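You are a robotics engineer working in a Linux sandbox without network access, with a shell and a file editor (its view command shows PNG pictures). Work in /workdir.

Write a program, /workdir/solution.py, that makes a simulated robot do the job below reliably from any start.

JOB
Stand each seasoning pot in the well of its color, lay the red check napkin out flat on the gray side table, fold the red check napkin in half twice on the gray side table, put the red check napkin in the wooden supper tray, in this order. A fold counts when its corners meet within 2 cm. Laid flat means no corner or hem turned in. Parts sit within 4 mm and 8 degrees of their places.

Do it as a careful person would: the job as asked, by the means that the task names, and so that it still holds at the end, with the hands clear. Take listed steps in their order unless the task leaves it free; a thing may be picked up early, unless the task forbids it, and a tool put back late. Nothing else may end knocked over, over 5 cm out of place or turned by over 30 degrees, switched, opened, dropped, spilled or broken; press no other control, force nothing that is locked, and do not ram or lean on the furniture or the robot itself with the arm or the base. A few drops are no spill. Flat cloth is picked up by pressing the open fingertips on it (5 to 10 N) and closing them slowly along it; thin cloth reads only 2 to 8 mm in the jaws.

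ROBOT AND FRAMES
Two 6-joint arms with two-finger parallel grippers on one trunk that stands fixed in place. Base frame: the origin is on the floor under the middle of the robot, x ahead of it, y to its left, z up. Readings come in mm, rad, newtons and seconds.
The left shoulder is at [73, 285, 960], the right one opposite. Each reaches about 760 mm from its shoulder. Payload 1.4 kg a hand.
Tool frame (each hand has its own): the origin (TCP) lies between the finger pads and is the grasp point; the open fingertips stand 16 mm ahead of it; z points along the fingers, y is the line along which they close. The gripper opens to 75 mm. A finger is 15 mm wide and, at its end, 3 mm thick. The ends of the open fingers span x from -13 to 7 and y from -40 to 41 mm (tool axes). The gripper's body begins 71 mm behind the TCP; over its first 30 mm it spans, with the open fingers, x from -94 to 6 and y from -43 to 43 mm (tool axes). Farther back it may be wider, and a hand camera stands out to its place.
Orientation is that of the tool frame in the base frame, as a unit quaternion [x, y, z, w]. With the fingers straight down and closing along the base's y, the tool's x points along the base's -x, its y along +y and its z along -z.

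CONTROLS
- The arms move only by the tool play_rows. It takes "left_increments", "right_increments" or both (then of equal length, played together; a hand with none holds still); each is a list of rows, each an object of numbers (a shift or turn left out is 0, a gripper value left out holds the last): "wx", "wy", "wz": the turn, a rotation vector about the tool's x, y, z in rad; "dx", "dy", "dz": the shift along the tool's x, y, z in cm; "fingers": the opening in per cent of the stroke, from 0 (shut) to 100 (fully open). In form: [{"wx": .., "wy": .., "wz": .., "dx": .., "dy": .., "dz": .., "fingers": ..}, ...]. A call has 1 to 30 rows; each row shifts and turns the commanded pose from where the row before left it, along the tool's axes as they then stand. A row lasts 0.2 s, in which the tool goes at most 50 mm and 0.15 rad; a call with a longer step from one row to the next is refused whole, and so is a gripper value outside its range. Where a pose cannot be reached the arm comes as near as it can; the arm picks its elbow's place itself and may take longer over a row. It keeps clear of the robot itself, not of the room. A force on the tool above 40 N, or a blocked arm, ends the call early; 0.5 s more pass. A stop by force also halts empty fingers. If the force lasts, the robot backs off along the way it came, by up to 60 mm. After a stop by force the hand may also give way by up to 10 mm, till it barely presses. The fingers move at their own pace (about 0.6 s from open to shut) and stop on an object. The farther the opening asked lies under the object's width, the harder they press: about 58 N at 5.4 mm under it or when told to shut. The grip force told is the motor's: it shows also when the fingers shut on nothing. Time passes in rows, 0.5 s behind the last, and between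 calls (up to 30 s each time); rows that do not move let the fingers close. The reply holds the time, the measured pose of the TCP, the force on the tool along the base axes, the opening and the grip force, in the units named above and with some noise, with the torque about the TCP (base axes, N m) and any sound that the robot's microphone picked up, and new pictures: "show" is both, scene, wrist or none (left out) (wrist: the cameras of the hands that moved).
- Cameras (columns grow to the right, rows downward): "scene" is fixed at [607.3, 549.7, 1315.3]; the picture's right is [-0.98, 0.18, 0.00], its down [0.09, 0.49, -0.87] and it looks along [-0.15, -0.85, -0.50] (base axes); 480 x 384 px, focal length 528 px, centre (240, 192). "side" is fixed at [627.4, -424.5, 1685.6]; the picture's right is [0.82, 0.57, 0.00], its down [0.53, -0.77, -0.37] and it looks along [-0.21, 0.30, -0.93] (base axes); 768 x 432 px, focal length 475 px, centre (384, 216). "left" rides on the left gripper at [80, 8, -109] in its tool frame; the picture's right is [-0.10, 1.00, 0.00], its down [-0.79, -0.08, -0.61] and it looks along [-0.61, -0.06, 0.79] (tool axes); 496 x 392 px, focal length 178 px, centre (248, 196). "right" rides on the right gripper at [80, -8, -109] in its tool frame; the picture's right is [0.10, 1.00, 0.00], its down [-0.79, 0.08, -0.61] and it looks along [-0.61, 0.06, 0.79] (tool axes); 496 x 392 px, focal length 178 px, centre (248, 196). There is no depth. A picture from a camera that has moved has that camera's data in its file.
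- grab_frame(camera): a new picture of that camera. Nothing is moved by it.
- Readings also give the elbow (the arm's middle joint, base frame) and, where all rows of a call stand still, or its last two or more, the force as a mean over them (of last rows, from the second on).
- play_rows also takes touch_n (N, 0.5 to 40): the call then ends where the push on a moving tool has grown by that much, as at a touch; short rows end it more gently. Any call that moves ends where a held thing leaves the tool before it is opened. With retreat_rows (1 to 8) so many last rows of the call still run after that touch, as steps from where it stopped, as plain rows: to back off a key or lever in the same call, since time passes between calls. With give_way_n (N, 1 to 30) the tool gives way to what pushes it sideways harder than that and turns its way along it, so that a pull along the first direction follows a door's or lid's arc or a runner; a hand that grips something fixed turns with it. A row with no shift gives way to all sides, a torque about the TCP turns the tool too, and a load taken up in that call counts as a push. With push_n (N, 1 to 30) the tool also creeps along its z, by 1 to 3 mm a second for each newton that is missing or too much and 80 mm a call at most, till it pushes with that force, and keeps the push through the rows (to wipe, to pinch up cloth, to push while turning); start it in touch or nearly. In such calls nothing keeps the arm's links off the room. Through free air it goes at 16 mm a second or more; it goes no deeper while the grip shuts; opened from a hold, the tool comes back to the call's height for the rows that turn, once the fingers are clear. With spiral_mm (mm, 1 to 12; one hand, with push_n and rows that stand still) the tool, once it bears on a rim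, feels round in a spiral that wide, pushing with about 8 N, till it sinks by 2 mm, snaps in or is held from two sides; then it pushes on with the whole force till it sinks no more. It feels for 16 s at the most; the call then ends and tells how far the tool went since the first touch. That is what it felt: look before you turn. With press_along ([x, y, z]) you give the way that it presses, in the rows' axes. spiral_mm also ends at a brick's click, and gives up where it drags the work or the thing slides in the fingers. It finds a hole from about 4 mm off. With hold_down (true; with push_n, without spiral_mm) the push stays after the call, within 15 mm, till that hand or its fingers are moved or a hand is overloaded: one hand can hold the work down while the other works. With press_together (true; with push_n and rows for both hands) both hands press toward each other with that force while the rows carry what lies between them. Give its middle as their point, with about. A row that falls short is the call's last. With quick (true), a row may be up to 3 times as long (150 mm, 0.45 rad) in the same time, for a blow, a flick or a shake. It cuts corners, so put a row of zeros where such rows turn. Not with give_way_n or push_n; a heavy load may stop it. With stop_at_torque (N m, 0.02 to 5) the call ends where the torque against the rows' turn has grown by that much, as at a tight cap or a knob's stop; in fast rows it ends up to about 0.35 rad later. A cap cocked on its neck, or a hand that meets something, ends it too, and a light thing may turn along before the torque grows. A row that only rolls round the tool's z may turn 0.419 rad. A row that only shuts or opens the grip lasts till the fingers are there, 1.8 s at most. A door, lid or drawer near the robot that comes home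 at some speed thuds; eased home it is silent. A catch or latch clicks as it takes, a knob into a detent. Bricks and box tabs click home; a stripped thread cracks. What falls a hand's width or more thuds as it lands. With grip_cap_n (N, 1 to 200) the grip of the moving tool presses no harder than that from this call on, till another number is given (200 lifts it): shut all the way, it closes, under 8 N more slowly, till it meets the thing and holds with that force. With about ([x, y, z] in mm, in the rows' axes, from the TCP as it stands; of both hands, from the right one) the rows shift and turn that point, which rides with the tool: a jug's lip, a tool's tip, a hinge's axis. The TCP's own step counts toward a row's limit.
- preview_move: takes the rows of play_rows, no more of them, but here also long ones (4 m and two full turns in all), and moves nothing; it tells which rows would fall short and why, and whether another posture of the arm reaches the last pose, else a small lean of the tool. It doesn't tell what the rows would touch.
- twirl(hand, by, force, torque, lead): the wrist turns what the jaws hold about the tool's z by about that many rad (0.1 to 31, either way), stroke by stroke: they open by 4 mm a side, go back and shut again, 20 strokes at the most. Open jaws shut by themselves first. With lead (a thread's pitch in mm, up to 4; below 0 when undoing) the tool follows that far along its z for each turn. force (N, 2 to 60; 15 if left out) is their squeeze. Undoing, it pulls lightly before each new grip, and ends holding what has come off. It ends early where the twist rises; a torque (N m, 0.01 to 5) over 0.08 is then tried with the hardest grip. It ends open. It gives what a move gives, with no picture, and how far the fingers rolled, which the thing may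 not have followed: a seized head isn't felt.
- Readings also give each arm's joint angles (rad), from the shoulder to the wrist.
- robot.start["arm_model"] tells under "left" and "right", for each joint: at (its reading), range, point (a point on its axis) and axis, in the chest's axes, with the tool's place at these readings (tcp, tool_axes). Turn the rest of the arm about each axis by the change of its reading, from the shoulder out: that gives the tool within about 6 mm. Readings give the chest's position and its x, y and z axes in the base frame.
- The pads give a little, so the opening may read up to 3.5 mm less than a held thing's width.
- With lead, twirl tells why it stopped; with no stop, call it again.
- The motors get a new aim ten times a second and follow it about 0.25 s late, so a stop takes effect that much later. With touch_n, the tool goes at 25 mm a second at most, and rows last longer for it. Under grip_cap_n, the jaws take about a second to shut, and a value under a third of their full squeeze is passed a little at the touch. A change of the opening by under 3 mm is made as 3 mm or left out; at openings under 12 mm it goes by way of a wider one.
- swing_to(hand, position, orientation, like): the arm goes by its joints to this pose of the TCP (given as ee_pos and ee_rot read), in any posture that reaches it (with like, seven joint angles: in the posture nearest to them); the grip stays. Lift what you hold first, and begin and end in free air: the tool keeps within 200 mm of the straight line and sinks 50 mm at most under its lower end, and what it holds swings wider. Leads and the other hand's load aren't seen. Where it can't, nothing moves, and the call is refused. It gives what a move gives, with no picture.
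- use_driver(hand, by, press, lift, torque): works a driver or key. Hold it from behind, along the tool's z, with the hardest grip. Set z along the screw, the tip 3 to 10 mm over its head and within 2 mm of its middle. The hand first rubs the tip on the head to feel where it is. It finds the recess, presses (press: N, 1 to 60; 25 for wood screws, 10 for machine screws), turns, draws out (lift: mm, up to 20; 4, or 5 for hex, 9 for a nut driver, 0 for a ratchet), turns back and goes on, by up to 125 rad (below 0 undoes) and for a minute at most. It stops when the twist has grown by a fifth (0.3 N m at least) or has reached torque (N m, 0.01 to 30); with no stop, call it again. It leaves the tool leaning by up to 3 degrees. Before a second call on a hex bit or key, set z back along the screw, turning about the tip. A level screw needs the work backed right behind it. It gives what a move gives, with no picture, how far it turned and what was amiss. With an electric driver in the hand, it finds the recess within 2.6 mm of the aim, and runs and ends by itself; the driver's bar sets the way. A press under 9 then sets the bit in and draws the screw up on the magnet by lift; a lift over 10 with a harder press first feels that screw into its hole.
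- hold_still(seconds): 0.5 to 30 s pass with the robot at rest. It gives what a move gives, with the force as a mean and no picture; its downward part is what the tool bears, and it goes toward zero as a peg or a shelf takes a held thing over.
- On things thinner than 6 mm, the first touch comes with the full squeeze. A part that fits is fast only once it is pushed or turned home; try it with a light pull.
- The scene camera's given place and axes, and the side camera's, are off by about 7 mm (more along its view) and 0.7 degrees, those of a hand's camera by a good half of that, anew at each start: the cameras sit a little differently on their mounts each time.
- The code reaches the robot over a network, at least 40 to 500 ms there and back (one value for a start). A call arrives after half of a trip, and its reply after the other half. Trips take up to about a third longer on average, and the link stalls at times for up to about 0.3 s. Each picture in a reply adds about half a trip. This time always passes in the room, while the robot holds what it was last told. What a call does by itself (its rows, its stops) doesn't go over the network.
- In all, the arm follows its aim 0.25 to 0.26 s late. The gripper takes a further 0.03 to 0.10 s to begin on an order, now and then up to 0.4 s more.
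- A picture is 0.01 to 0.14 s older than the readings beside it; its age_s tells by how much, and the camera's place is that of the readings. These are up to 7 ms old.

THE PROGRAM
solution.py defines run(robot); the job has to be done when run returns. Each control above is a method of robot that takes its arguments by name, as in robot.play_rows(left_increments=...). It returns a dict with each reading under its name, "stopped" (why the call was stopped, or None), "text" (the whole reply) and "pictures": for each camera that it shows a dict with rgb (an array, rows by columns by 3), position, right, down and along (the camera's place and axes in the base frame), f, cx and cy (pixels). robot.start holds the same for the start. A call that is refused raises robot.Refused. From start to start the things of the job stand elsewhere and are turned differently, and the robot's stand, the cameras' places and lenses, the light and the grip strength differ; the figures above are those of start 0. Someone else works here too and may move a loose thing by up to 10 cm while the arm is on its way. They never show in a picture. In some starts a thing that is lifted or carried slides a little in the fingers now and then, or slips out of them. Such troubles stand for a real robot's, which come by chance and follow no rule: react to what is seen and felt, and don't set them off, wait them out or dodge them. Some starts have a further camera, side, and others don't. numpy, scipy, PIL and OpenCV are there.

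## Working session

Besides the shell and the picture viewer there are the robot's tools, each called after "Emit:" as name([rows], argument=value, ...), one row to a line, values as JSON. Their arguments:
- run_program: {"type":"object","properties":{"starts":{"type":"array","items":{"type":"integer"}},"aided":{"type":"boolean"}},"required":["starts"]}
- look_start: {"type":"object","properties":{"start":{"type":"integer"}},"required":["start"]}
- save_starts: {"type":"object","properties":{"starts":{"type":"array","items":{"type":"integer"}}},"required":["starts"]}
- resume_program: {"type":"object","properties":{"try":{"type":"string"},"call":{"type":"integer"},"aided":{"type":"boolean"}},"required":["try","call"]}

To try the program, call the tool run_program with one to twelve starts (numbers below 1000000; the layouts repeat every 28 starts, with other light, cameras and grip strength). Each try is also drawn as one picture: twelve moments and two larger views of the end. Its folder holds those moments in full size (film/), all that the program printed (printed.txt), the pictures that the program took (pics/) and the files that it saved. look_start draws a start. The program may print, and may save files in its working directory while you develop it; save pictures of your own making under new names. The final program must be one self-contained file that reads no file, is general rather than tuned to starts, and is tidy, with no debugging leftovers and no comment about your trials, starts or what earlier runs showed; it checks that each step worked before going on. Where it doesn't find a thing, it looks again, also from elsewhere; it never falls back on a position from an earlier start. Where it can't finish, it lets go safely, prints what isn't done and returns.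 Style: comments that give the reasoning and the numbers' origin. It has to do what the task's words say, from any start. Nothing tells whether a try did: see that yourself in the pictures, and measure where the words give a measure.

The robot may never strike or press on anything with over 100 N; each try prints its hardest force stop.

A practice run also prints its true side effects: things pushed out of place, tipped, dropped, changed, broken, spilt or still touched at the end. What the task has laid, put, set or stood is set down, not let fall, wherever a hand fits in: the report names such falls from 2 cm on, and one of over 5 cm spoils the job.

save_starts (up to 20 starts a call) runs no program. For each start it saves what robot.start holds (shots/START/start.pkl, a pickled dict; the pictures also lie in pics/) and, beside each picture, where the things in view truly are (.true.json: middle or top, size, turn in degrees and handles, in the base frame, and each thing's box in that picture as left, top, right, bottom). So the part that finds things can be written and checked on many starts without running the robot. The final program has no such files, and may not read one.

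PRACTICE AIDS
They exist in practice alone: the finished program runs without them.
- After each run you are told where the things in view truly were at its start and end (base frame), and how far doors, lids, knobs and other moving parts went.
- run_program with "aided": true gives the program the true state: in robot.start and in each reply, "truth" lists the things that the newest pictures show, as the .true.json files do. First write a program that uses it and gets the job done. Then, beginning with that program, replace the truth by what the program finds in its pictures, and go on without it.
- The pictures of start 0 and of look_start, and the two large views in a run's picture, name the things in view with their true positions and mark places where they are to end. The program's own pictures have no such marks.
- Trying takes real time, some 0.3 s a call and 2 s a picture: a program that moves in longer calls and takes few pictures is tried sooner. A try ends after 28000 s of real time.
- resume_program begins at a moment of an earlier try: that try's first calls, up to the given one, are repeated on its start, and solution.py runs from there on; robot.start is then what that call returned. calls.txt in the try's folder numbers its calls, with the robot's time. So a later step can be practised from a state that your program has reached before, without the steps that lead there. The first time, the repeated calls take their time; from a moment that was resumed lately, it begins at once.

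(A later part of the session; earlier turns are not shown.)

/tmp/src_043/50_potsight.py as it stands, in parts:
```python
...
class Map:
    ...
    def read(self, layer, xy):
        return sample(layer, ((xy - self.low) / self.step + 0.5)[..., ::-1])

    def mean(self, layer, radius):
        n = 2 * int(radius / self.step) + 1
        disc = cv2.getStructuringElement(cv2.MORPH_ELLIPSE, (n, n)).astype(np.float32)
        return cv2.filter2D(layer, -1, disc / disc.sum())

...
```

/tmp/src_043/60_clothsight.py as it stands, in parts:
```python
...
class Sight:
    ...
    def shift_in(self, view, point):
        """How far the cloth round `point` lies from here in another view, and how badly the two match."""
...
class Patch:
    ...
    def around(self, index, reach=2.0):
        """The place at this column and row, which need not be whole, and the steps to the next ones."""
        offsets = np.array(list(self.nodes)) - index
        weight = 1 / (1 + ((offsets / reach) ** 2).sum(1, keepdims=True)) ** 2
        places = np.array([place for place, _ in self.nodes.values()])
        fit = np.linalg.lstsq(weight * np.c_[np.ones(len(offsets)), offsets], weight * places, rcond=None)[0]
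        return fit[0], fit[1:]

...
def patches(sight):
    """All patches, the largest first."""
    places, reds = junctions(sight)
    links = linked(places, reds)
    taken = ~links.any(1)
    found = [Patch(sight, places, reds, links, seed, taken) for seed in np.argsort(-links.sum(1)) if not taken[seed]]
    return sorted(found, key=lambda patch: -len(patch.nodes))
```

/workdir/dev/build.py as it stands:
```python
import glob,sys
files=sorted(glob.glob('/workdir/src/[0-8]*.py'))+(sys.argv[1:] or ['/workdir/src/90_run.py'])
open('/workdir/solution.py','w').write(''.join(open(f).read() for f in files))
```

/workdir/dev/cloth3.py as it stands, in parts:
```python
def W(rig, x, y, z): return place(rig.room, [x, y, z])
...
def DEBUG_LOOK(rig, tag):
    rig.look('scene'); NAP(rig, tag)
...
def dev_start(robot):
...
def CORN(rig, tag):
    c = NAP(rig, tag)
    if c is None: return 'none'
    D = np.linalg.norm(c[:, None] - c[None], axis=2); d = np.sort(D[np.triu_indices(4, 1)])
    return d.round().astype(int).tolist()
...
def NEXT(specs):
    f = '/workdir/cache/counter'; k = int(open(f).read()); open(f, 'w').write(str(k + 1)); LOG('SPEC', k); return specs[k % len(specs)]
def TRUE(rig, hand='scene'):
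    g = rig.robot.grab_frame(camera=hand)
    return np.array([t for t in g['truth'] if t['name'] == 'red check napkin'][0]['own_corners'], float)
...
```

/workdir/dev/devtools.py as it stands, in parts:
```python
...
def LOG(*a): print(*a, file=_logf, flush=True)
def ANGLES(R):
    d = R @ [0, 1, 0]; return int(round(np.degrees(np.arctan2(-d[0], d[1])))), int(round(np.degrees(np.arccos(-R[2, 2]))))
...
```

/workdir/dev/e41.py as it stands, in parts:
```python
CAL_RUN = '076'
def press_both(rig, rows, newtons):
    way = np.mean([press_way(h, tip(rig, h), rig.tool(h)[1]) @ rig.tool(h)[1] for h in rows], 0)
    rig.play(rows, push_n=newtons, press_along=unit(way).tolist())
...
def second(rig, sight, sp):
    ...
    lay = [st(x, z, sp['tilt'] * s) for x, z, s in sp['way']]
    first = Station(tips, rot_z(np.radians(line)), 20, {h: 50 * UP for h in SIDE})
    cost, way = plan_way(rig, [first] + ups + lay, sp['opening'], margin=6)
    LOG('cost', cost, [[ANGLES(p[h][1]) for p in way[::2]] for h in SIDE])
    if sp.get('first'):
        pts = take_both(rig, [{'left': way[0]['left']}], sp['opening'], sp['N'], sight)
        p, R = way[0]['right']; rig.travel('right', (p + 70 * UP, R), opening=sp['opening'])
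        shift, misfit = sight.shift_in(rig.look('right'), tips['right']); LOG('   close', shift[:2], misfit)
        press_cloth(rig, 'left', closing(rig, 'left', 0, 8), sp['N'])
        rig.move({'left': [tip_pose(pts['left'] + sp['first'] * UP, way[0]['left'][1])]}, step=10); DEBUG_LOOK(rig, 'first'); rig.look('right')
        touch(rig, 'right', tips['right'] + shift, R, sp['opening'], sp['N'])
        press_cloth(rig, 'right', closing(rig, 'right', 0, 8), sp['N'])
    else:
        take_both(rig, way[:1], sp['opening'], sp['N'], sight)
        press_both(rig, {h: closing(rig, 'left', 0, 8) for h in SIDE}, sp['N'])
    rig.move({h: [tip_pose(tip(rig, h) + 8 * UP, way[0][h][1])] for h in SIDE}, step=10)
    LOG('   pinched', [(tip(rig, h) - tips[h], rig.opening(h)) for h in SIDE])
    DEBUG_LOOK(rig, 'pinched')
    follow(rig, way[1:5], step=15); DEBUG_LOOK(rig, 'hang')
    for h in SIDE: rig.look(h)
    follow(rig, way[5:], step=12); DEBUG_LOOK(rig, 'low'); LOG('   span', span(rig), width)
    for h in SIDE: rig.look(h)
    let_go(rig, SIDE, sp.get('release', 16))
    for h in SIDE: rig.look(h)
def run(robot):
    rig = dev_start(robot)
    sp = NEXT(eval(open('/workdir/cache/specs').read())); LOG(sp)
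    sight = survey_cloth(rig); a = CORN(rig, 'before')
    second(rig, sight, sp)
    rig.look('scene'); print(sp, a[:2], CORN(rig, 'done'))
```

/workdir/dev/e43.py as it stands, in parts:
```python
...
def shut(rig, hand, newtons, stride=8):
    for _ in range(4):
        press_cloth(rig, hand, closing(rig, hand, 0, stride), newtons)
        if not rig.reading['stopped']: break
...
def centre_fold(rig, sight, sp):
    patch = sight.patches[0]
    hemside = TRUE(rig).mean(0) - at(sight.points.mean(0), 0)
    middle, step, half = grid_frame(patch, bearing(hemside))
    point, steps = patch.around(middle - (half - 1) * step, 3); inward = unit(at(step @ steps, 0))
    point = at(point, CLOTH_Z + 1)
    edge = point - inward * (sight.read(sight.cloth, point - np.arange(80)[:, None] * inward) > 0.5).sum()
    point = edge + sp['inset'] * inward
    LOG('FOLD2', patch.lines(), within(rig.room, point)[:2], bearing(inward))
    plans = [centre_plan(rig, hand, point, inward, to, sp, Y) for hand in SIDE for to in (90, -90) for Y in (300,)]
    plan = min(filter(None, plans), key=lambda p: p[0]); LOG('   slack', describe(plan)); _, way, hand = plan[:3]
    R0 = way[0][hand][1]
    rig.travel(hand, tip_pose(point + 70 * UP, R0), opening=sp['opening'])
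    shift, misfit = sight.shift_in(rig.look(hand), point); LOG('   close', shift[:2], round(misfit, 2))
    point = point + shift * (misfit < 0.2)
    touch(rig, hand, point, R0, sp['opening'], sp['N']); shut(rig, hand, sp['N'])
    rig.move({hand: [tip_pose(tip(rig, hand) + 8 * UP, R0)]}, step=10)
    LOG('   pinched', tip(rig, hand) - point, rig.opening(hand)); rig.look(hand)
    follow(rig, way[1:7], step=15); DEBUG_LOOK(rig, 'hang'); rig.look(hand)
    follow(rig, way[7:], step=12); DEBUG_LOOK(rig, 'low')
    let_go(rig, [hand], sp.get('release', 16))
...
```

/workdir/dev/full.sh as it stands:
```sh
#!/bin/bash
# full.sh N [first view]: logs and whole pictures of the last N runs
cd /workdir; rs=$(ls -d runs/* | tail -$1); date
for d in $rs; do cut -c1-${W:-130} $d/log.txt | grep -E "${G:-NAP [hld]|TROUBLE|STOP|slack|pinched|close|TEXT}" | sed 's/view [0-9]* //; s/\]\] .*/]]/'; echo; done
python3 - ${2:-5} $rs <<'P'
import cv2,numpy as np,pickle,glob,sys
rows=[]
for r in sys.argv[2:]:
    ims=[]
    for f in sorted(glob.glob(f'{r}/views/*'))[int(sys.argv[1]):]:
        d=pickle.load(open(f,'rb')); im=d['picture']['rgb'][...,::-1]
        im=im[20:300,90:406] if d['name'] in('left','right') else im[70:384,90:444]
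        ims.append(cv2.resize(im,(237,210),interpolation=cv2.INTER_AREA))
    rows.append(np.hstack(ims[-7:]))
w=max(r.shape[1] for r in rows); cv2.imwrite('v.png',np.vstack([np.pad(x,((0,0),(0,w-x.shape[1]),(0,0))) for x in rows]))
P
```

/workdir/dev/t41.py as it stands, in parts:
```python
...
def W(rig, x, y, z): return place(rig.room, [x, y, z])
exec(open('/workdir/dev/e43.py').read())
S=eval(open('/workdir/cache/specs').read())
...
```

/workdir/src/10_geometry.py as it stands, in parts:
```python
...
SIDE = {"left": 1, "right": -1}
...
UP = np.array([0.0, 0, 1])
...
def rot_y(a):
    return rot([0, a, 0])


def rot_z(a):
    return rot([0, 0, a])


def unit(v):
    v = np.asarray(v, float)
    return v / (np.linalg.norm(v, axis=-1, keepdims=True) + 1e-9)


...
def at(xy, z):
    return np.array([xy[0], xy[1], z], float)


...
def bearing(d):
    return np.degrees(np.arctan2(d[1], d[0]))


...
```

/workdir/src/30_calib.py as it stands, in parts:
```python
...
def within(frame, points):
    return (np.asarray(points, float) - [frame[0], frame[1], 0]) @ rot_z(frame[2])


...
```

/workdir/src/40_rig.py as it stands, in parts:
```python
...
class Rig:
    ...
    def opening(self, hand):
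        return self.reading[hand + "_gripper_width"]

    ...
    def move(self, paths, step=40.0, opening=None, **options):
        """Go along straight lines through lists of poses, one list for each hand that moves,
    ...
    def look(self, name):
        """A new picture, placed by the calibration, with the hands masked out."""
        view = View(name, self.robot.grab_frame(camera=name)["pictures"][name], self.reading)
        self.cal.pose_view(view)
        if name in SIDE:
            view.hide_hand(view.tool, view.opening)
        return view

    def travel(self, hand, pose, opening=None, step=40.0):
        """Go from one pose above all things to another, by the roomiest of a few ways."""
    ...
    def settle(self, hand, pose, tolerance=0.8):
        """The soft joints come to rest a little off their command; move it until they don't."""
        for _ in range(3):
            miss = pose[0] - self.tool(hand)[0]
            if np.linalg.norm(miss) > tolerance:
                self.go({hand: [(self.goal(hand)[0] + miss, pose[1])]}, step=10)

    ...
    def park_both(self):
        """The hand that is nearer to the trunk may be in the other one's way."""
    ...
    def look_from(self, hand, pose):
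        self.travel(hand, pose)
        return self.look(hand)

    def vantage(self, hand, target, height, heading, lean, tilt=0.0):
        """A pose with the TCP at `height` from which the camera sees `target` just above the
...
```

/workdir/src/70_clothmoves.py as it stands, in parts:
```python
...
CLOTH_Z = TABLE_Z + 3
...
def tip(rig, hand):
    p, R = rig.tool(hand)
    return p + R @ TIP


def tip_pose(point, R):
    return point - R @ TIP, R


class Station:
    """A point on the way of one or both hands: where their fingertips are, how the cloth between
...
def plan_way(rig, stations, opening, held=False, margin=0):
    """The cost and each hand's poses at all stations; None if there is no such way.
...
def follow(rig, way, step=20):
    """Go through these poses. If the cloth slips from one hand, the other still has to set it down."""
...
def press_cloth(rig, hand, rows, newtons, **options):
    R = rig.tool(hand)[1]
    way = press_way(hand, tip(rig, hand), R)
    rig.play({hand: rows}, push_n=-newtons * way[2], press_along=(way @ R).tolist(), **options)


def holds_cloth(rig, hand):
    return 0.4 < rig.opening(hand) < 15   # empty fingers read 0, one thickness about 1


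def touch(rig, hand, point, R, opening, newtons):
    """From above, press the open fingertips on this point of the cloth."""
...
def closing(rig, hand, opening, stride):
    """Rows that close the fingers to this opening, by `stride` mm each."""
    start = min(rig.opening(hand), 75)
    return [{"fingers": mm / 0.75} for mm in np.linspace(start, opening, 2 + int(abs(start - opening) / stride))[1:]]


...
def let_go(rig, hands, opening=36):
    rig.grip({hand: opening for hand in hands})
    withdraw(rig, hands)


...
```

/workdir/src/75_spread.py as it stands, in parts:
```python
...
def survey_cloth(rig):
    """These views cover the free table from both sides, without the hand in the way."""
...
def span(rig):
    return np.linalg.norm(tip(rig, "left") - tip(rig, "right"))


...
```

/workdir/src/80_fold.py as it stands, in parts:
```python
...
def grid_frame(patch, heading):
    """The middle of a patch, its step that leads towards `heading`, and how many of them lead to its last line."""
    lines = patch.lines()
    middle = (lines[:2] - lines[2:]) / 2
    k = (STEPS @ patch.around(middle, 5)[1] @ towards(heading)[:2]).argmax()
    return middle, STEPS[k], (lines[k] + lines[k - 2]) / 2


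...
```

View /workdir/v.png

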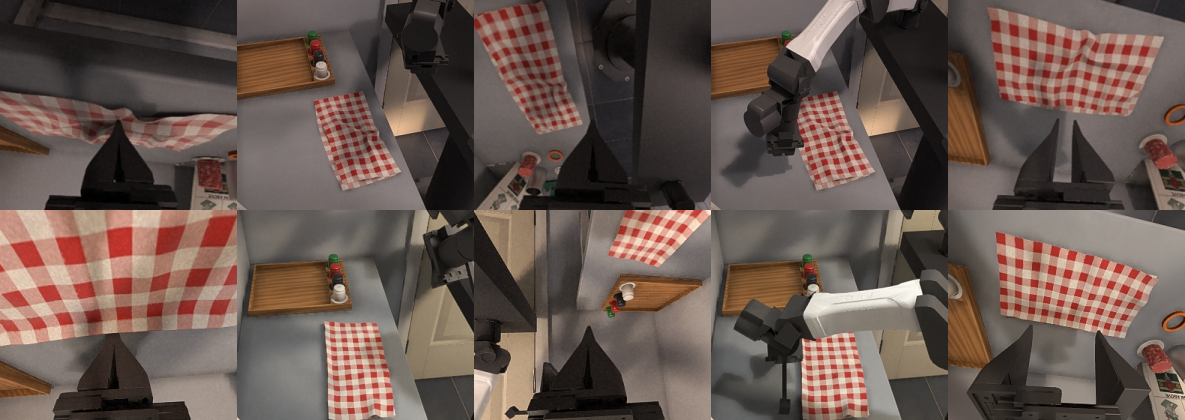

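```bash
cd /workdir && python3 - <<'EOF'
s=open('dev/e43.py').read()
s=s.replace("""    touch(rig, hand, point, R0, sp['opening'], sp['N']); shut(rig, hand, sp['N'])
    rig.move({hand: [tip_pose(tip(rig, hand) + 8 * UP, R0)]}, step=10)
    LOG('   pinched', tip(rig, hand) - point, rig.opening(hand)); rig.look(hand)
""","""    for again in range(3):
        touch(rig, hand, point + 5 * again * inward, R0, min(sp['opening'] + 8 * again, 73), sp['N'] + 3 * again); shut(rig, hand, sp['N'] + 3 * again, 12)
        rig.move({hand: [tip_pose(tip(rig, hand) + 8 * UP, R0)]}, step=10)
        LOG('   pinched', tip(rig, hand) - point, rig.opening(hand))
        if holds_cloth(rig, hand): break
    rig.look(hand)
""").replace("for hand in SIDE for to in (90, -90) for Y in (300,)","for hand in ('right',) for to in (90, -90) for Y in (300,)")
open('dev/e43.py','w').write(s)
EOF
sed -i 's/inset=14/inset=22/; s/N=7/N=9/' cache/specs && python3 dev/build.py dev/devtools.py dev/cloth3.py dev/e43.py && echo 0 > cache/counter
```

```text
(no output)
```

Emit:
resume_program(try="076_start107", call=497, aided=true)

```text
start 107: the program ran to its end; ended at 890 s after 40 calls; force stops 0; side effects: none; picture: runs/096_start107/film.png
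truly, at the start (base frame, mm): white seasoning pot middle [347.0, -409.0, 768.0], turned -23.0 degrees; black seasoning pot middle [411.0, -123.0, 768.0], turned -8.0 degrees; red seasoning pot middle [346.0, -208.0, 768.0], turned 118.0 degrees; green seasoning pot middle [311.0, -274.0, 768.0], turned -51.0 degrees; red check napkin middle [560.0, 12.0, 757.0], its own corners [[490.0, 22.0, 741.0], [504.0, -73.0, 741.0], [638.0, -16.0, 744.0], [568.0, 128.0, 741.0]], 25% lying open; gray side table top [485.0, 115.0, 740.0], turned -90.0 degrees; wooden supper tray top [557.0, -330.0, 745.0], turned -90.0 degrees; wooden supper tray middle [530.0, -330.0, 752.0], turned -90.0 degrees; piston ring middle [420.0, 220.0, 744.0], turned -90.0 degrees; roll of ground lamb middle [510.0, 217.0, 777.0], turned -90.0 degrees; small ceramic coaster middle [510.0, 217.0, 743.0], turned 0.0 degrees; hand wheel middle [347.0, 335.0, 747.0], turned -90.0 degrees; piston middle [425.0, 305.0, 757.0], turned -90.0 degrees; stuffer barrel middle [510.0, 299.0, 782.0], turned -90.0 degrees
truly, at the end (base frame, mm): white seasoning pot middle [420.0, -249.0, 774.0], turned -38.0 degrees; black seasoning pot middle [418.0, -302.0, 774.0], turned -8.0 degrees; red seasoning pot middle [418.0, -356.0, 774.0], turned 178.0 degrees; green seasoning pot middle [418.0, -410.0, 774.0], turned -51.0 degrees; red check napkin middle [439.0, -32.0, 746.0], its own corners [[345.0, -47.0, 742.0], [355.0, -6.0, 749.0], [351.0, 10.0, 741.0], [334.0, -37.0, 741.0]], 28% lying open; gray side table top [485.0, 115.0, 740.0], turned -90.0 degrees; wooden supper tray top [557.0, -330.0, 745.0], turned -90.0 degrees; hand wheel middle [347.0, 335.0, 747.0], turned -90.0 degrees; piston ring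 middle [420.0, 220.0, 744.0], turned -90.0 degrees; roll of ground lamb middle [510.0, 217.0, 777.0], turned -90.0 degrees; small ceramic coaster middle [510.0, 217.0, 743.0], turned 0.0 degrees; piston middle [425.0, 305.0, 757.0], turned -90.0 degrees; wooden supper tray middle [530.0, -330.0, 752.0], turned -90.0 degrees; stuffer barrel middle [510.0, 299.0, 782.0], turned -90.0 degrees; stuffer base middle [473.0, 435.0, 820.0], turned -90.0 degrees; leaflet middle [629.0, 435.0, 887.0], turned -90.0 degrees
{'lean': 40, 'inset': 22, 'droop': 35, 'H': 215, 'opening': 56, 'N': 9, 'tilt': 35} [8, 13] [15, 18, 38, 43, 50, 57]
```

Emit:
resume_program(try="076_start108", call=328, aided=true)

```text
start 108: the program ran to its end; ended at 594 s after 39 calls; force stops 0; side effects: none; picture: runs/097_start108/film.png
truly, at the start (base frame, mm): white seasoning pot middle [388.0, -359.0, 768.0], turned -174.0 degrees; black seasoning pot middle [417.0, -159.0, 768.0], turned 23.0 degrees; red seasoning pot middle [397.0, -442.0, 768.0], turned -106.0 degrees; green seasoning pot middle [351.0, -240.0, 768.0], turned 18.0 degrees; red check napkin middle [528.0, 26.0, 759.0], its own corners [[471.0, 19.0, 745.0], [530.0, -49.0, 741.0], [580.0, -23.0, 745.0], [505.0, 168.0, 742.0]], 23% lying open; gray side table top [535.0, 115.0, 740.0], turned -90.0 degrees; wooden supper tray top [607.0, -330.0, 745.0], turned -90.0 degrees; wooden supper tray middle [580.0, -330.0, 752.0], turned -90.0 degrees; piston ring middle [470.0, 220.0, 744.0], turned -90.0 degrees; hand wheel middle [397.0, 335.0, 747.0], turned -90.0 degrees; roll of ground lamb middle [560.0, 217.0, 777.0], turned -90.0 degrees; piston middle [475.0, 305.0, 757.0], turned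 -90.0 degrees; small ceramic coaster middle [560.0, 217.0, 743.0], turned 0.0 degrees; stuffer barrel middle [560.0, 299.0, 782.0], turned -90.0 degrees; stuffing nozzle middle [400.0, 432.0, 750.0], turned 0.0 degrees
truly, at the end (base frame, mm): white seasoning pot middle [469.0, -249.0, 774.0], turned 171.0 degrees; black seasoning pot middle [469.0, -302.0, 774.0], turned 23.0 degrees; red seasoning pot middle [470.0, -356.0, 774.0], turned -31.0 degrees; green seasoning pot middle [470.0, -411.0, 774.0], turned 18.0 degrees; red check napkin middle [490.0, -44.0, 746.0], its own corners [[407.0, -88.0, 742.0], [384.0, -37.0, 741.0], [405.0, -87.0, 741.0], [404.0, -90.0, 744.0]], 27% lying open; gray side table top [535.0, 115.0, 740.0], turned -90.0 degrees; wooden supper tray top [607.0, -330.0, 745.0], turned -90.0 degrees; piston ring middle [470.0, 220.0, 744.0], turned -90.0 degrees; roll of ground lamb middle [560.0, 217.0, 777.0], turned -90.0 degrees; hand wheel middle [397.0, 335.0, 747.0], turned -90.0 degrees; small ceramic coaster middle [560.0, 217.0, 743.0], turned 0.0 degrees; stuffing nozzle middle [400.0, 432.0, 750.0], turned 0.0 degrees; wooden supper tray middle [580.0, -330.0, 752.0], turned -90.0 degrees; piston middle [475.0, 305.0, 757.0], turned -90.0 degrees; spindle middle [405.0, 540.0, 784.0], turned 0.0 degrees; stuffer barrel middle [560.0, 299.0, 782.0], turned -90.0 degrees
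{'lean': -15, 'inset': 22, 'droop': 25, 'H': 215, 'opening': 56, 'N': 9, 'tilt': 35} [7, 8] [2, 4, 4, 54, 56, 57]
```

```bash
cd /workdir && W=170 dev/full.sh 2
```

```text
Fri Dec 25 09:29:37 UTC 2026
   slack (14, 'right', 90, [(36, 0), (28, 0), (12, 0), (12, 0), (4, 0), (4, 0), (3, 0), (4, 0), (4, 14), (4, 28), (12, 20), (4, -9)])
   close [ 0.5 -1.5] 0.07
   pinched [2.5 5.1 1.3] 1.8
NAP hang [[-309, 254, 799], [-334, 272, 806], [-266, 318, 777], [-271, 271, 768]]
NAP low [[-189, 285, 742], [-179, 326, 749], [-183, 342, 741], [-200, 295, 741]]
NAP done [[-189, 285, 742], [-179, 326, 749], [-183, 342, 741], [-200, 295, 741]]

   slack (13, 'right', -90, [(-20, 0), (-28, 0), (-36, 0), (-36, 0), (-36, 0), (-44, 0), (-43, 0), (-44, 0), (-44, 14), (-43, 28), (-38, 22), (-51, 0)])
   close [-0.5  0. ] 0.02
   pinched [0.4 0.5 3.8] 3.0
NAP hang [[-304, 278, 787], [-274, 307, 774], [-281, 275, 778], [-307, 283, 787]]
NAP low [[-177, 244, 742], [-201, 295, 741], [-180, 245, 741], [-180, 243, 744]]
NAP done [[-178, 244, 742], [-201, 295, 741], [-180, 245, 741], [-181, 242, 744]]
```

View /workdir/v.png

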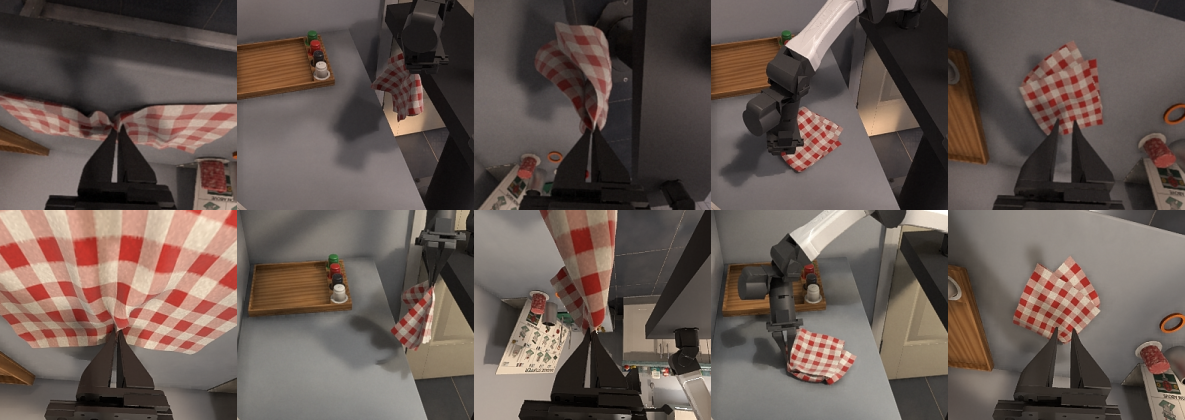

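```bash
cd /workdir && python3 - <<'EOF'
s=open('dev/e41.py').read()
s=s.replace("def press_both(","""def shut(rig, hand, newtons, stride=12):
    for _ in range(4):
        press_cloth(rig, hand, closing(rig, hand, 0, stride), newtons)
        if not rig.reading['stopped']: break
def press_both(""")
s=s.replace("press_cloth(rig, 'left', closing(rig, 'left', 0, 8), sp['N'])","shut(rig, 'left', sp['N'])").replace("press_cloth(rig, 'right', closing(rig, 'right', 0, 8), sp['N'])","shut(rig, 'right', sp['N'])")
s=s.replace("touch(rig, 'right', tips['right'] + shift, R, sp['opening'], sp['N'])","touch(rig, 'right', tips['right'] + shift, R, sp.get('second', sp['opening']), sp['N'])")
s=s.replace("""    rig.move({h: [tip_pose(tip(rig, h) + 8 * UP, way[0][h][1])] for h in SIDE}, step=10)
""","""    rig.move({h: [tip_pose(at(tip(rig, h), CLOTH_Z + 20), way[0][h][1])] for h in SIDE}, step=10)
""")
s=s.replace("    rig.look('scene'); print(sp, a[:2], CORN(rig, 'done'))","""    rig.park_both(); rig.look_from('right', rig.vantage('right', W(rig, -120, 330, 740), 900, 5, 0))
    print({k: v for k, v in sp.items() if k != 'way'}, a[:2], CORN(rig, 'done'))""")
s=s.replace("""    let_go(rig, SIDE, sp.get('release', 16))
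    for h in SIDE: rig.look(h)""","""    let_go(rig, SIDE, sp.get('release', 16))""").replace("""LOG('   span', span(rig), width)
    for h in SIDE: rig.look(h)""","LOG('   span', span(rig), width)")
open('dev/e41.py','w').write(s)
EOF
python3 dev/build.py dev/devtools.py dev/cloth3.py dev/e41.py
cat > cache/specs <<'EOF'
[dict(dict(half=4.0, opening=60, N=8, stretch=0, tilt=30, way=((-280,170,0),(-280,70,.5),(-240,45,1),(-160,22,1),(-50,10,1))), **d) for d in (dict(first=25), dict(first=8, second=73), dict(first=45, opening=44, second=73))]
EOF
echo 0 > cache/counter
```

```text
(no output)
```

Emit:
resume_program(try="083_start108", call=370, aided=true)

```text
start 108: the program ran to its end; ended at 693 s after 48 calls; force stops 0; side effects: none; picture: runs/098_start108/film.png
truly, at the start (base frame, mm): white seasoning pot middle [388.0, -359.0, 768.0], turned -174.0 degrees; black seasoning pot middle [417.0, -159.0, 768.0], turned 23.0 degrees; red seasoning pot middle [397.0, -442.0, 768.0], turned -106.0 degrees; green seasoning pot middle [351.0, -240.0, 768.0], turned 18.0 degrees; red check napkin middle [528.0, 26.0, 759.0], its own corners [[471.0, 19.0, 745.0], [530.0, -49.0, 741.0], [580.0, -23.0, 745.0], [505.0, 168.0, 742.0]], 23% lying open; gray side table top [535.0, 115.0, 740.0], turned -90.0 degrees; wooden supper tray top [607.0, -330.0, 745.0], turned -90.0 degrees; wooden supper tray middle [580.0, -330.0, 752.0], turned -90.0 degrees; piston ring middle [470.0, 220.0, 744.0], turned -90.0 degrees; hand wheel middle [397.0, 335.0, 747.0], turned -90.0 degrees; roll of ground lamb middle [560.0, 217.0, 777.0], turned -90.0 degrees; piston middle [475.0, 305.0, 757.0], turned -90.0 degrees; small ceramic coaster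 middle [560.0, 217.0, 743.0], turned 0.0 degrees; stuffer barrel middle [560.0, 299.0, 782.0], turned -90.0 degrees; stuffing nozzle middle [400.0, 432.0, 750.0], turned 0.0 degrees
truly, at the end (base frame, mm): white seasoning pot middle [469.0, -249.0, 774.0], turned 171.0 degrees; black seasoning pot middle [469.0, -302.0, 774.0], turned 23.0 degrees; red seasoning pot middle [470.0, -356.0, 774.0], turned -31.0 degrees; green seasoning pot middle [470.0, -411.0, 774.0], turned 18.0 degrees; red check napkin middle [473.0, 35.0, 750.0], its own corners [[354.0, 96.0, 741.0], [438.0, 40.0, 741.0], [426.0, -74.0, 742.0], [384.0, 0.0, 741.0]], 32% lying open; gray side table top [535.0, 115.0, 740.0], turned -90.0 degrees; wooden supper tray top [607.0, -330.0, 745.0], turned -90.0 degrees; piston ring middle [470.0, 220.0, 744.0], turned -90.0 degrees; roll of ground lamb middle [560.0, 217.0, 777.0], turned -90.0 degrees; small ceramic coaster middle [560.0, 217.0, 743.0], turned 0.0 degrees; hand wheel middle [397.0, 335.0, 747.0], turned -90.0 degrees; stuffing nozzle middle [400.0, 432.0, 750.0], turned 0.0 degrees; piston middle [475.0, 305.0, 757.0], turned -90.0 degrees; stuffer barrel middle [560.0, 299.0, 782.0], turned -90.0 degrees; spindle middle [405.0, 540.0, 784.0], turned 0.0 degrees; wooden supper tray middle [580.0, -330.0, 752.0], turned -90.0 degrees
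{'half': 4.0, 'opening': 60, 'N': 8, 'stretch': 0, 'tilt': 30, 'first': 25} [6, 7] [67, 85, 101, 101, 115, 185]
```

Emit:
resume_program(try="083_start108", call=370, aided=true)

```text
start 108: the program ran to its end; ended at 705 s after 50 calls; force stops 0; side effects: none; picture: runs/099_start108/film.png
truly, at the start (base frame, mm): white seasoning pot middle [388.0, -359.0, 768.0], turned -174.0 degrees; black seasoning pot middle [417.0, -159.0, 768.0], turned 23.0 degrees; red seasoning pot middle [397.0, -442.0, 768.0], turned -106.0 degrees; green seasoning pot middle [351.0, -240.0, 768.0], turned 18.0 degrees; red check napkin middle [528.0, 26.0, 759.0], its own corners [[471.0, 19.0, 745.0], [530.0, -49.0, 741.0], [580.0, -23.0, 745.0], [505.0, 168.0, 742.0]], 23% lying open; gray side table top [535.0, 115.0, 740.0], turned -90.0 degrees; wooden supper tray top [607.0, -330.0, 745.0], turned -90.0 degrees; wooden supper tray middle [580.0, -330.0, 752.0], turned -90.0 degrees; piston ring middle [470.0, 220.0, 744.0], turned -90.0 degrees; hand wheel middle [397.0, 335.0, 747.0], turned -90.0 degrees; roll of ground lamb middle [560.0, 217.0, 777.0], turned -90.0 degrees; piston middle [475.0, 305.0, 757.0], turned -90.0 degrees; small ceramic coaster middle [560.0, 217.0, 743.0], turned 0.0 degrees; stuffer barrel middle [560.0, 299.0, 782.0], turned -90.0 degrees; stuffing nozzle middle [400.0, 432.0, 750.0], turned 0.0 degrees
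truly, at the end (base frame, mm): white seasoning pot middle [469.0, -249.0, 774.0], turned 171.0 degrees; black seasoning pot middle [469.0, -302.0, 774.0], turned 23.0 degrees; red seasoning pot middle [470.0, -356.0, 774.0], turned -31.0 degrees; green seasoning pot middle [470.0, -411.0, 774.0], turned 18.0 degrees; red check napkin middle [465.0, 38.0, 752.0], its own corners [[359.0, 66.0, 741.0], [371.0, -13.0, 747.0], [431.0, -76.0, 743.0], [381.0, -3.0, 763.0]], 32% lying open; gray side table top [535.0, 115.0, 740.0], turned -90.0 degrees; wooden supper tray top [607.0, -330.0, 745.0], turned -90.0 degrees; piston ring middle [470.0, 220.0, 744.0], turned -90.0 degrees; roll of ground lamb middle [560.0, 217.0, 777.0], turned -90.0 degrees; small ceramic coaster middle [560.0, 217.0, 743.0], turned 0.0 degrees; hand wheel middle [397.0, 335.0, 747.0], turned -90.0 degrees; stuffing nozzle middle [400.0, 432.0, 750.0], turned 0.0 degrees; piston middle [475.0, 305.0, 757.0], turned -90.0 degrees; stuffer barrel middle [560.0, 299.0, 782.0], turned -90.0 degrees; spindle middle [405.0, 540.0, 784.0], turned 0.0 degrees; spindle holder middle [405.0, 540.0, 755.0], turned -90.0 degrees
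{'half': 4.0, 'opening': 60, 'N': 8, 'stretch': 0, 'tilt': 30, 'first': 8, 'second': 73} [6, 7] [21, 76, 80, 87, 91, 159]
```

Emit:
resume_program(try="083_start108", call=370, aided=true)

```text
start 108: the program ran to its end; ended at 687 s after 50 calls; force stops 0; side effects: none; picture: runs/100_start108/film.png
truly, at the start (base frame, mm): white seasoning pot middle [388.0, -359.0, 768.0], turned -174.0 degrees; black seasoning pot middle [417.0, -159.0, 768.0], turned 23.0 degrees; red seasoning pot middle [397.0, -442.0, 768.0], turned -106.0 degrees; green seasoning pot middle [351.0, -240.0, 768.0], turned 18.0 degrees; red check napkin middle [528.0, 26.0, 759.0], its own corners [[471.0, 19.0, 745.0], [530.0, -49.0, 741.0], [580.0, -23.0, 745.0], [505.0, 168.0, 742.0]], 23% lying open; gray side table top [535.0, 115.0, 740.0], turned -90.0 degrees; wooden supper tray top [607.0, -330.0, 745.0], turned -90.0 degrees; wooden supper tray middle [580.0, -330.0, 752.0], turned -90.0 degrees; piston ring middle [470.0, 220.0, 744.0], turned -90.0 degrees; hand wheel middle [397.0, 335.0, 747.0], turned -90.0 degrees; roll of ground lamb middle [560.0, 217.0, 777.0], turned -90.0 degrees; piston middle [475.0, 305.0, 757.0], turned -90.0 degrees; small ceramic coaster middle [560.0, 217.0, 743.0], turned 0.0 degrees; stuffer barrel middle [560.0, 299.0, 782.0], turned -90.0 degrees; stuffing nozzle middle [400.0, 432.0, 750.0], turned 0.0 degrees
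truly, at the end (base frame, mm): white seasoning pot middle [469.0, -249.0, 774.0], turned 171.0 degrees; black seasoning pot middle [469.0, -302.0, 774.0], turned 23.0 degrees; red seasoning pot middle [470.0, -356.0, 774.0], turned -31.0 degrees; green seasoning pot middle [470.0, -411.0, 774.0], turned 18.0 degrees; red check napkin middle [490.0, -1.0, 749.0], its own corners [[414.0, -72.0, 741.0], [415.0, -53.0, 741.0], [427.0, -48.0, 741.0], [429.0, -68.0, 746.0]], 24% lying open; gray side table top [535.0, 115.0, 740.0], turned -90.0 degrees; wooden supper tray top [607.0, -330.0, 745.0], turned -90.0 degrees; piston ring middle [470.0, 220.0, 744.0], turned -90.0 degrees; roll of ground lamb middle [560.0, 217.0, 777.0], turned -90.0 degrees; small ceramic coaster middle [560.0, 217.0, 743.0], turned 0.0 degrees; hand wheel middle [397.0, 335.0, 747.0], turned -90.0 degrees; stuffing nozzle middle [400.0, 432.0, 750.0], turned 0.0 degrees; piston middle [475.0, 305.0, 757.0], turned -90.0 degrees; stuffer barrel middle [560.0, 299.0, 782.0], turned -90.0 degrees; spindle middle [405.0, 540.0, 784.0], turned 0.0 degrees; wooden supper tray middle [580.0, -330.0, 752.0], turned -90.0 degrees
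{'half': 4.0, 'opening': 44, 'N': 8, 'stretch': 0, 'tilt': 30, 'first': 45, 'second': 73} [6, 7] [13, 16, 19, 21, 21, 27]
```

```bash
cd /workdir && W=130 G='NAP [pfhd]|pinched|STOP|span' dev/full.sh 3
```

```text
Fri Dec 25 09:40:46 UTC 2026
NAP first [[-226, 322, 741], [52, 275, 741], [54, 269, 741], [-230, 322, 746]]
   pinched [(array([-6.6, 11.4, 20.4]), 2.0), (array([-3. ,  4.1,  7.3]), 1.7)]
NAP pinched [[-228, 325, 741], [29, 259, 741], [23, 245, 741], [-228, 321, 745]]
NAP hang [[-281, 423, 734], [-225, 363, 741], [-296, 258, 811], [-293, 310, 776]]
   span 121.16447092500393 122.07648846974853
NAP done [[-231, 428, 741], [-147, 372, 741], [-159, 258, 742], [-201, 332, 741]]

NAP first [[-226, 319, 741], [52, 275, 741], [54, 268, 741], [-229, 319, 746]]
   pinched [(array([-10.7,  19.5,   8.2]), 2.0), (array([-3.3,  2.3,  6.5]), 2.2)]
NAP pinched [[-228, 321, 741], [36, 267, 741], [23, 248, 741], [-228, 316, 746]]
NAP hang [[-290, 391, 737], [-293, 344, 734], [-266, 260, 814], [-322, 334, 767]]
   span 123.60686319922198 121.95899950416543
NAP done [[-226, 398, 741], [-214, 319, 747], [-154, 256, 743], [-204, 329, 763]]

NAP first [[-209, 291, 741], [58, 303, 741], [61, 306, 741], [-211, 292, 746]]
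   pinched [(array([-7.9,  6.3, 21.8]), 2.8), (array([-2.9, 10.1,  8.3]), 3.5)]
NAP pinched [[-183, 273, 741], [41, 283, 741], [43, 284, 741], [-174, 269, 745]]
NAP hang [[-268, 268, 788], [-263, 268, 792], [-263, 276, 796], [-277, 275, 808]]
   span 118.03409323049767 122.05350250038575
NAP done [[-171, 260, 741], [-170, 279, 741], [-158, 284, 741], [-156, 264, 746]]
```

View /workdir/v.png

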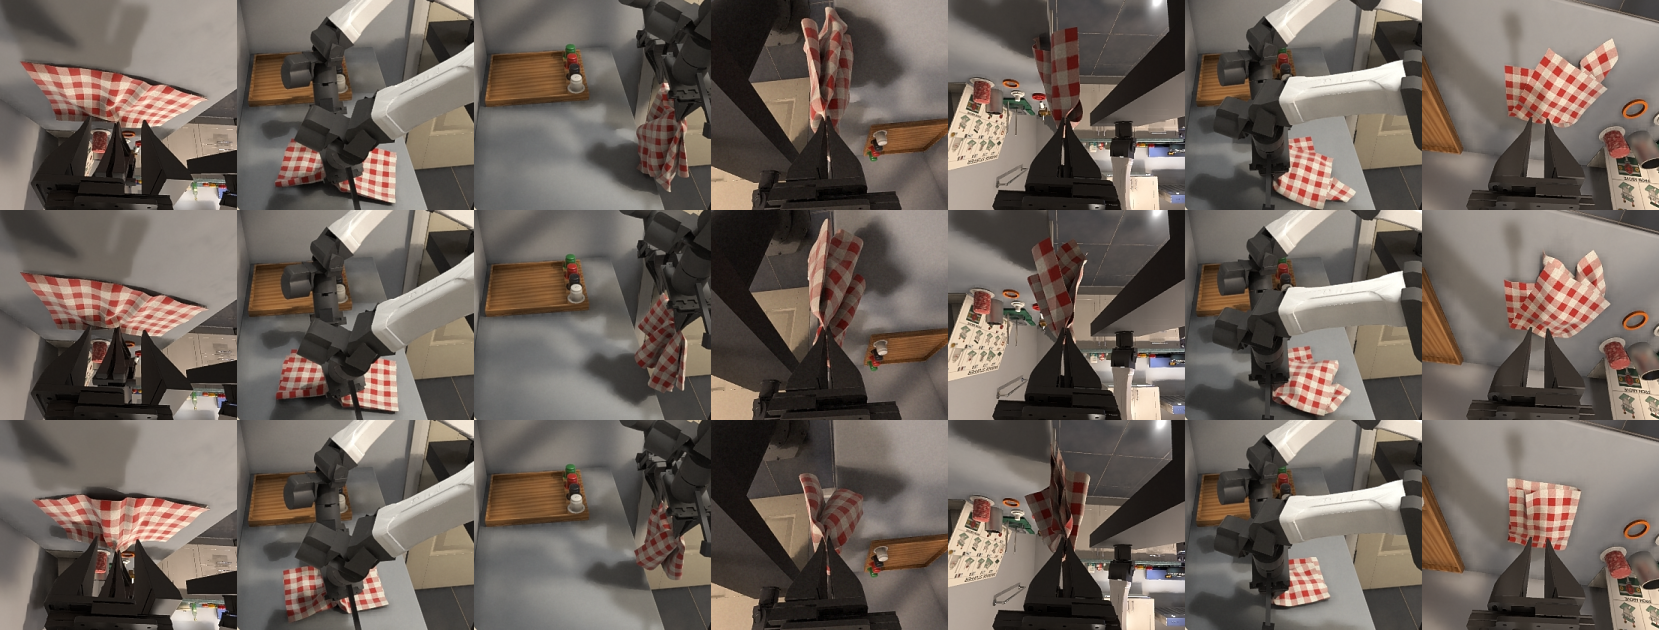

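```bash
cd /workdir && cat > dev/e44.py <<'EOF'
CAL_RUN = '076'
X = np.array([1., 0, 0]); Y = np.array([0, 1., 0])
def bite(rig, hand, edge, inw, R, d, newtons):
    opening = d + 14
    p = edge + (d - opening / 2) * inw
    touch(rig, hand, p, R, opening, newtons)
    s = np.sign(R[:, 1] @ inw)
    for _ in range(4):
        o = min(rig.opening(hand), opening); n = 2 + int(o / 12)
        press_cloth(rig, hand, [{"fingers": f / .75, 'dy': s * o / n / 20} for f in np.linspace(o, 0, n + 1)[1:]], newtons)
        if not rig.reading['stopped']: break
    p = at(tip(rig, hand), CLOTH_Z); rig.move({hand: [tip_pose(p + 8 * UP, R)]}, step=10)
    LOG('   edge', hand, rig.opening(hand), p - edge)
    return p
def page(rig, sight, sp):
    patch = sight.patches[0]
    middle, left, _ = grid_frame(patch, 90); _, out, half = grid_frame(patch, 180)
    inw = -unit(at(out @ patch.around(middle, 6)[1], 0)); side = np.cross(UP, inw)
    def reach(p, d): return p + d * (sight.read(sight.cloth, p + np.arange(120)[:, None] * d) > 0.5).sum()
    c = at(patch.around(middle + (half - 1.5) * out)[0], CLOTH_Z)
    E = {h: reach(reach(c, SIDE[h] * side) - SIDE[h] * sp['inset'] * side, -inw) for h in SIDE}
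    tips = {h: E[h] + sp['bite'] / 2 * inw for h in SIDE}
    width = np.linalg.norm(E['left'] - E['right']); x0, y = within(rig.room, (E['left'] + E['right']) / 2)[:2]
    LOG('FOLD2', [within(rig.room, p)[:2] for p in E.values()], width)
    def st(x, z, tilt=0, care=3, y=y):
        return Station({h: W(rig, x, y + SIDE[h] * width / 2, CLOTH_Z + z) for h in SIDE}, rot_y(np.radians(tilt)) @ rot_z(np.pi / 2), care)
    ups = [st(x0 + 35, 60), st(x0 + 70, 160, -15), st(x0 + 100, 250, -20, .5), st(x0 + 90, 285, -20, .5), st(-280, 285, -10, .5), st(-280, 190, 0, 1)]
    out = [st(x, z) for x, z in sp['out']]; back = [st(x, z, t) for x, z, t in sp['back']]
    first = Station(tips, rot_z(np.radians(bearing(side))), 20, {h: 50 * UP for h in SIDE})
    cost, way = plan_way(rig, [first] + ups + out + back, 44, margin=4)
    LOG('cost', cost, [[ANGLES(p[h][1]) for p in way[::2]] for h in SIDE])
    for h in SIDE:
        R = way[0][h][1]
        rig.travel(h, tip_pose(tips[h] + 70 * UP, R), opening=sp['bite'] + 14)
        shift, misfit = sight.shift_in(rig.look(h), tips[h]); LOG('   close', h, shift[:2], round(misfit, 2))
        bite(rig, h, E[h] + shift * (misfit < .2), inw, R, sp['bite'], sp['N'])
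    DEBUG_LOOK(rig, 'pinched')
    k = 1 + len(ups)
    follow(rig, way[1:k], step=18); DEBUG_LOOK(rig, 'hang')
    follow(rig, way[k:k + len(out)], step=14); DEBUG_LOOK(rig, 'laid')
    follow(rig, way[k + len(out):], step=14); DEBUG_LOOK(rig, 'lifted'); rig.look('right')
    c = TRUE(rig, 'right'); c = c[np.argsort(c[:, 2])]; low = c[:2].mean(0); high = c[2:].mean(0)
    tips = {h: tip(rig, h) for h in SIDE}; LOG('   tips', [within(rig.room, p) for p in tips.values()])
    d = at([low[0] + 3 + sp['short'] - tips['right'][0], low[1] - high[1]], 0)
    sts = [Station({h: at(p + s * d, CLOTH_Z + z) for h, p in tips.items()}, rot_y(np.radians(sp['tilt'])) @ rot_z(np.pi / 2), 5) for s, z in ((.7, 35), (1, sp['z']))]
    way = plan_way(rig, sts, 20, held=True)[1]
    follow(rig, way, step=12)
    for h in SIDE: rig.settle(h, way[-1][h], 1.5)
    DEBUG_LOOK(rig, 'low'); rig.look('right')
    let_go(rig, SIDE, sp['release'])
def run(robot):
    rig = dev_start(robot)
    sp = NEXT(eval(open('/workdir/cache/specs').read())); LOG(sp)
    sight = survey_cloth(rig); a = CORN(rig, 'before')
    page(rig, sight, sp)
    rig.park_both(); rig.look_from('right', rig.vantage('right', W(rig, -120, 330, 740), 900, 5, 0))
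    print({k: v for k, v in sp.items() if k not in ('out', 'back')}, a[:2], CORN(rig, 'done'))
EOF
python3 dev/build.py dev/devtools.py dev/cloth3.py dev/e44.py
cat > cache/specs <<'EOF'
[dict(dict(inset=18, bite=28, N=8, short=14, z=7, tilt=-15, release=30, out=((-240,140),(-140,95),(25,85)), back=((-15,110,0),(-70,115,0),(-130,85,-10),(-160,60,-15))), **d) for d in (dict(), )]
EOF
echo 0 > cache/counter
```

```text
(no output)
```

Emit:
resume_program(try="083_start108", call=370, aided=true)

```text
start 108: the program ran to its end; ended at 695 s after 58 calls; force stops 0; side effects: none; picture: runs/101_start108/film.png
truly, at the start (base frame, mm): white seasoning pot middle [388.0, -359.0, 768.0], turned -174.0 degrees; black seasoning pot middle [417.0, -159.0, 768.0], turned 23.0 degrees; red seasoning pot middle [397.0, -442.0, 768.0], turned -106.0 degrees; green seasoning pot middle [351.0, -240.0, 768.0], turned 18.0 degrees; red check napkin middle [528.0, 26.0, 759.0], its own corners [[471.0, 19.0, 745.0], [530.0, -49.0, 741.0], [580.0, -23.0, 745.0], [505.0, 168.0, 742.0]], 23% lying open; gray side table top [535.0, 115.0, 740.0], turned -90.0 degrees; wooden supper tray top [607.0, -330.0, 745.0], turned -90.0 degrees; wooden supper tray middle [580.0, -330.0, 752.0], turned -90.0 degrees; piston ring middle [470.0, 220.0, 744.0], turned -90.0 degrees; hand wheel middle [397.0, 335.0, 747.0], turned -90.0 degrees; roll of ground lamb middle [560.0, 217.0, 777.0], turned -90.0 degrees; piston middle [475.0, 305.0, 757.0], turned -90.0 degrees; small ceramic coaster middle [560.0, 217.0, 743.0], turned 0.0 degrees; stuffer barrel middle [560.0, 299.0, 782.0], turned -90.0 degrees; stuffing nozzle middle [400.0, 432.0, 750.0], turned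 0.0 degrees
truly, at the end (base frame, mm): white seasoning pot middle [469.0, -249.0, 774.0], turned 171.0 degrees; black seasoning pot middle [469.0, -302.0, 774.0], turned 23.0 degrees; red seasoning pot middle [470.0, -356.0, 774.0], turned -31.0 degrees; green seasoning pot middle [470.0, -411.0, 774.0], turned 18.0 degrees; red check napkin middle [430.0, 50.0, 746.0], its own corners [[368.0, 26.0, 746.0], [341.0, 34.0, 741.0], [405.0, -93.0, 741.0], [380.0, 17.0, 745.0]], 32% lying open; gray side table top [535.0, 115.0, 740.0], turned -90.0 degrees; wooden supper tray top [607.0, -330.0, 745.0], turned -90.0 degrees; piston ring middle [470.0, 220.0, 744.0], turned -90.0 degrees; roll of ground lamb middle [560.0, 217.0, 777.0], turned -90.0 degrees; small ceramic coaster middle [560.0, 217.0, 743.0], turned 0.0 degrees; hand wheel middle [397.0, 335.0, 747.0], turned -90.0 degrees; stuffing nozzle middle [400.0, 432.0, 750.0], turned 0.0 degrees; piston middle [475.0, 305.0, 757.0], turned -90.0 degrees; stuffer barrel middle [560.0, 299.0, 782.0], turned -90.0 degrees; spindle middle [405.0, 540.0, 784.0], turned 0.0 degrees; spindle holder middle [405.0, 540.0, 755.0], turned -90.0 degrees
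{'inset': 18, 'bite': 28, 'N': 8, 'short': 14, 'z': 7, 'tilt': -15, 'release': 30} [6, 7] [15, 29, 43, 113, 125, 142]
```

```bash
cd /workdir && sed -i 's/ims\[-7:\]/ims[-int(os.environ.get("K",7)):]/; s/^import cv2,numpy as np,pickle,glob,sys/import cv2,numpy as np,pickle,glob,sys,os/' dev/full.sh && K=8 W=150 G='NAP [pfhdl]|edge|STOP|span|cost|FOLD|close|tips' dev/full.sh 1
```

```text
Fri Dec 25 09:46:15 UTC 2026
FOLD2 [array([-208.4,  375.6]), array([-204.3,  278.7])] 97.02061635930603
cost 42.485057383358935 [[(-89, 36), (-90, 31), (-90, 34), (-90, 28), (-90, 28), (-98, 31), (-90, 30)], [(91, 44), (87, 54), (85, 58), (93, 54), (93, 
   close left [-0.5 -4. ] 0.15
   edge left 2.2 [23.3 -2.8  0. ]
   close right [-3. 13.] 0.31
   edge right 2.2 [27.3  5.5  0. ]
NAP pinched [[-215, 282, 741], [62, 264, 741], [67, 258, 741], [-190, 277, 741]]
NAP hang [[-345, 343, 869], [-297, 363, 633], [-286, 247, 670], [-290, 279, 908]]
NAP laid [[13, 279, 802], [-225, 350, 741], [-174, 228, 741], [19, 281, 808]]
NAP lifted [[-163, 317, 741], [-225, 350, 741], [-174, 228, 741], [-166, 279, 788]]
   tips [array([-161.1,  376.7,  800.6]), array([-156.8,  278.4,  804. ])]
NAP low [[-210, 357, 744], [-237, 365, 741], [-166, 239, 741], [-188, 354, 746]]
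NAP done [[-217, 358, 746], [-244, 366, 741], [-180, 239, 741], [-205, 349, 745]]
```

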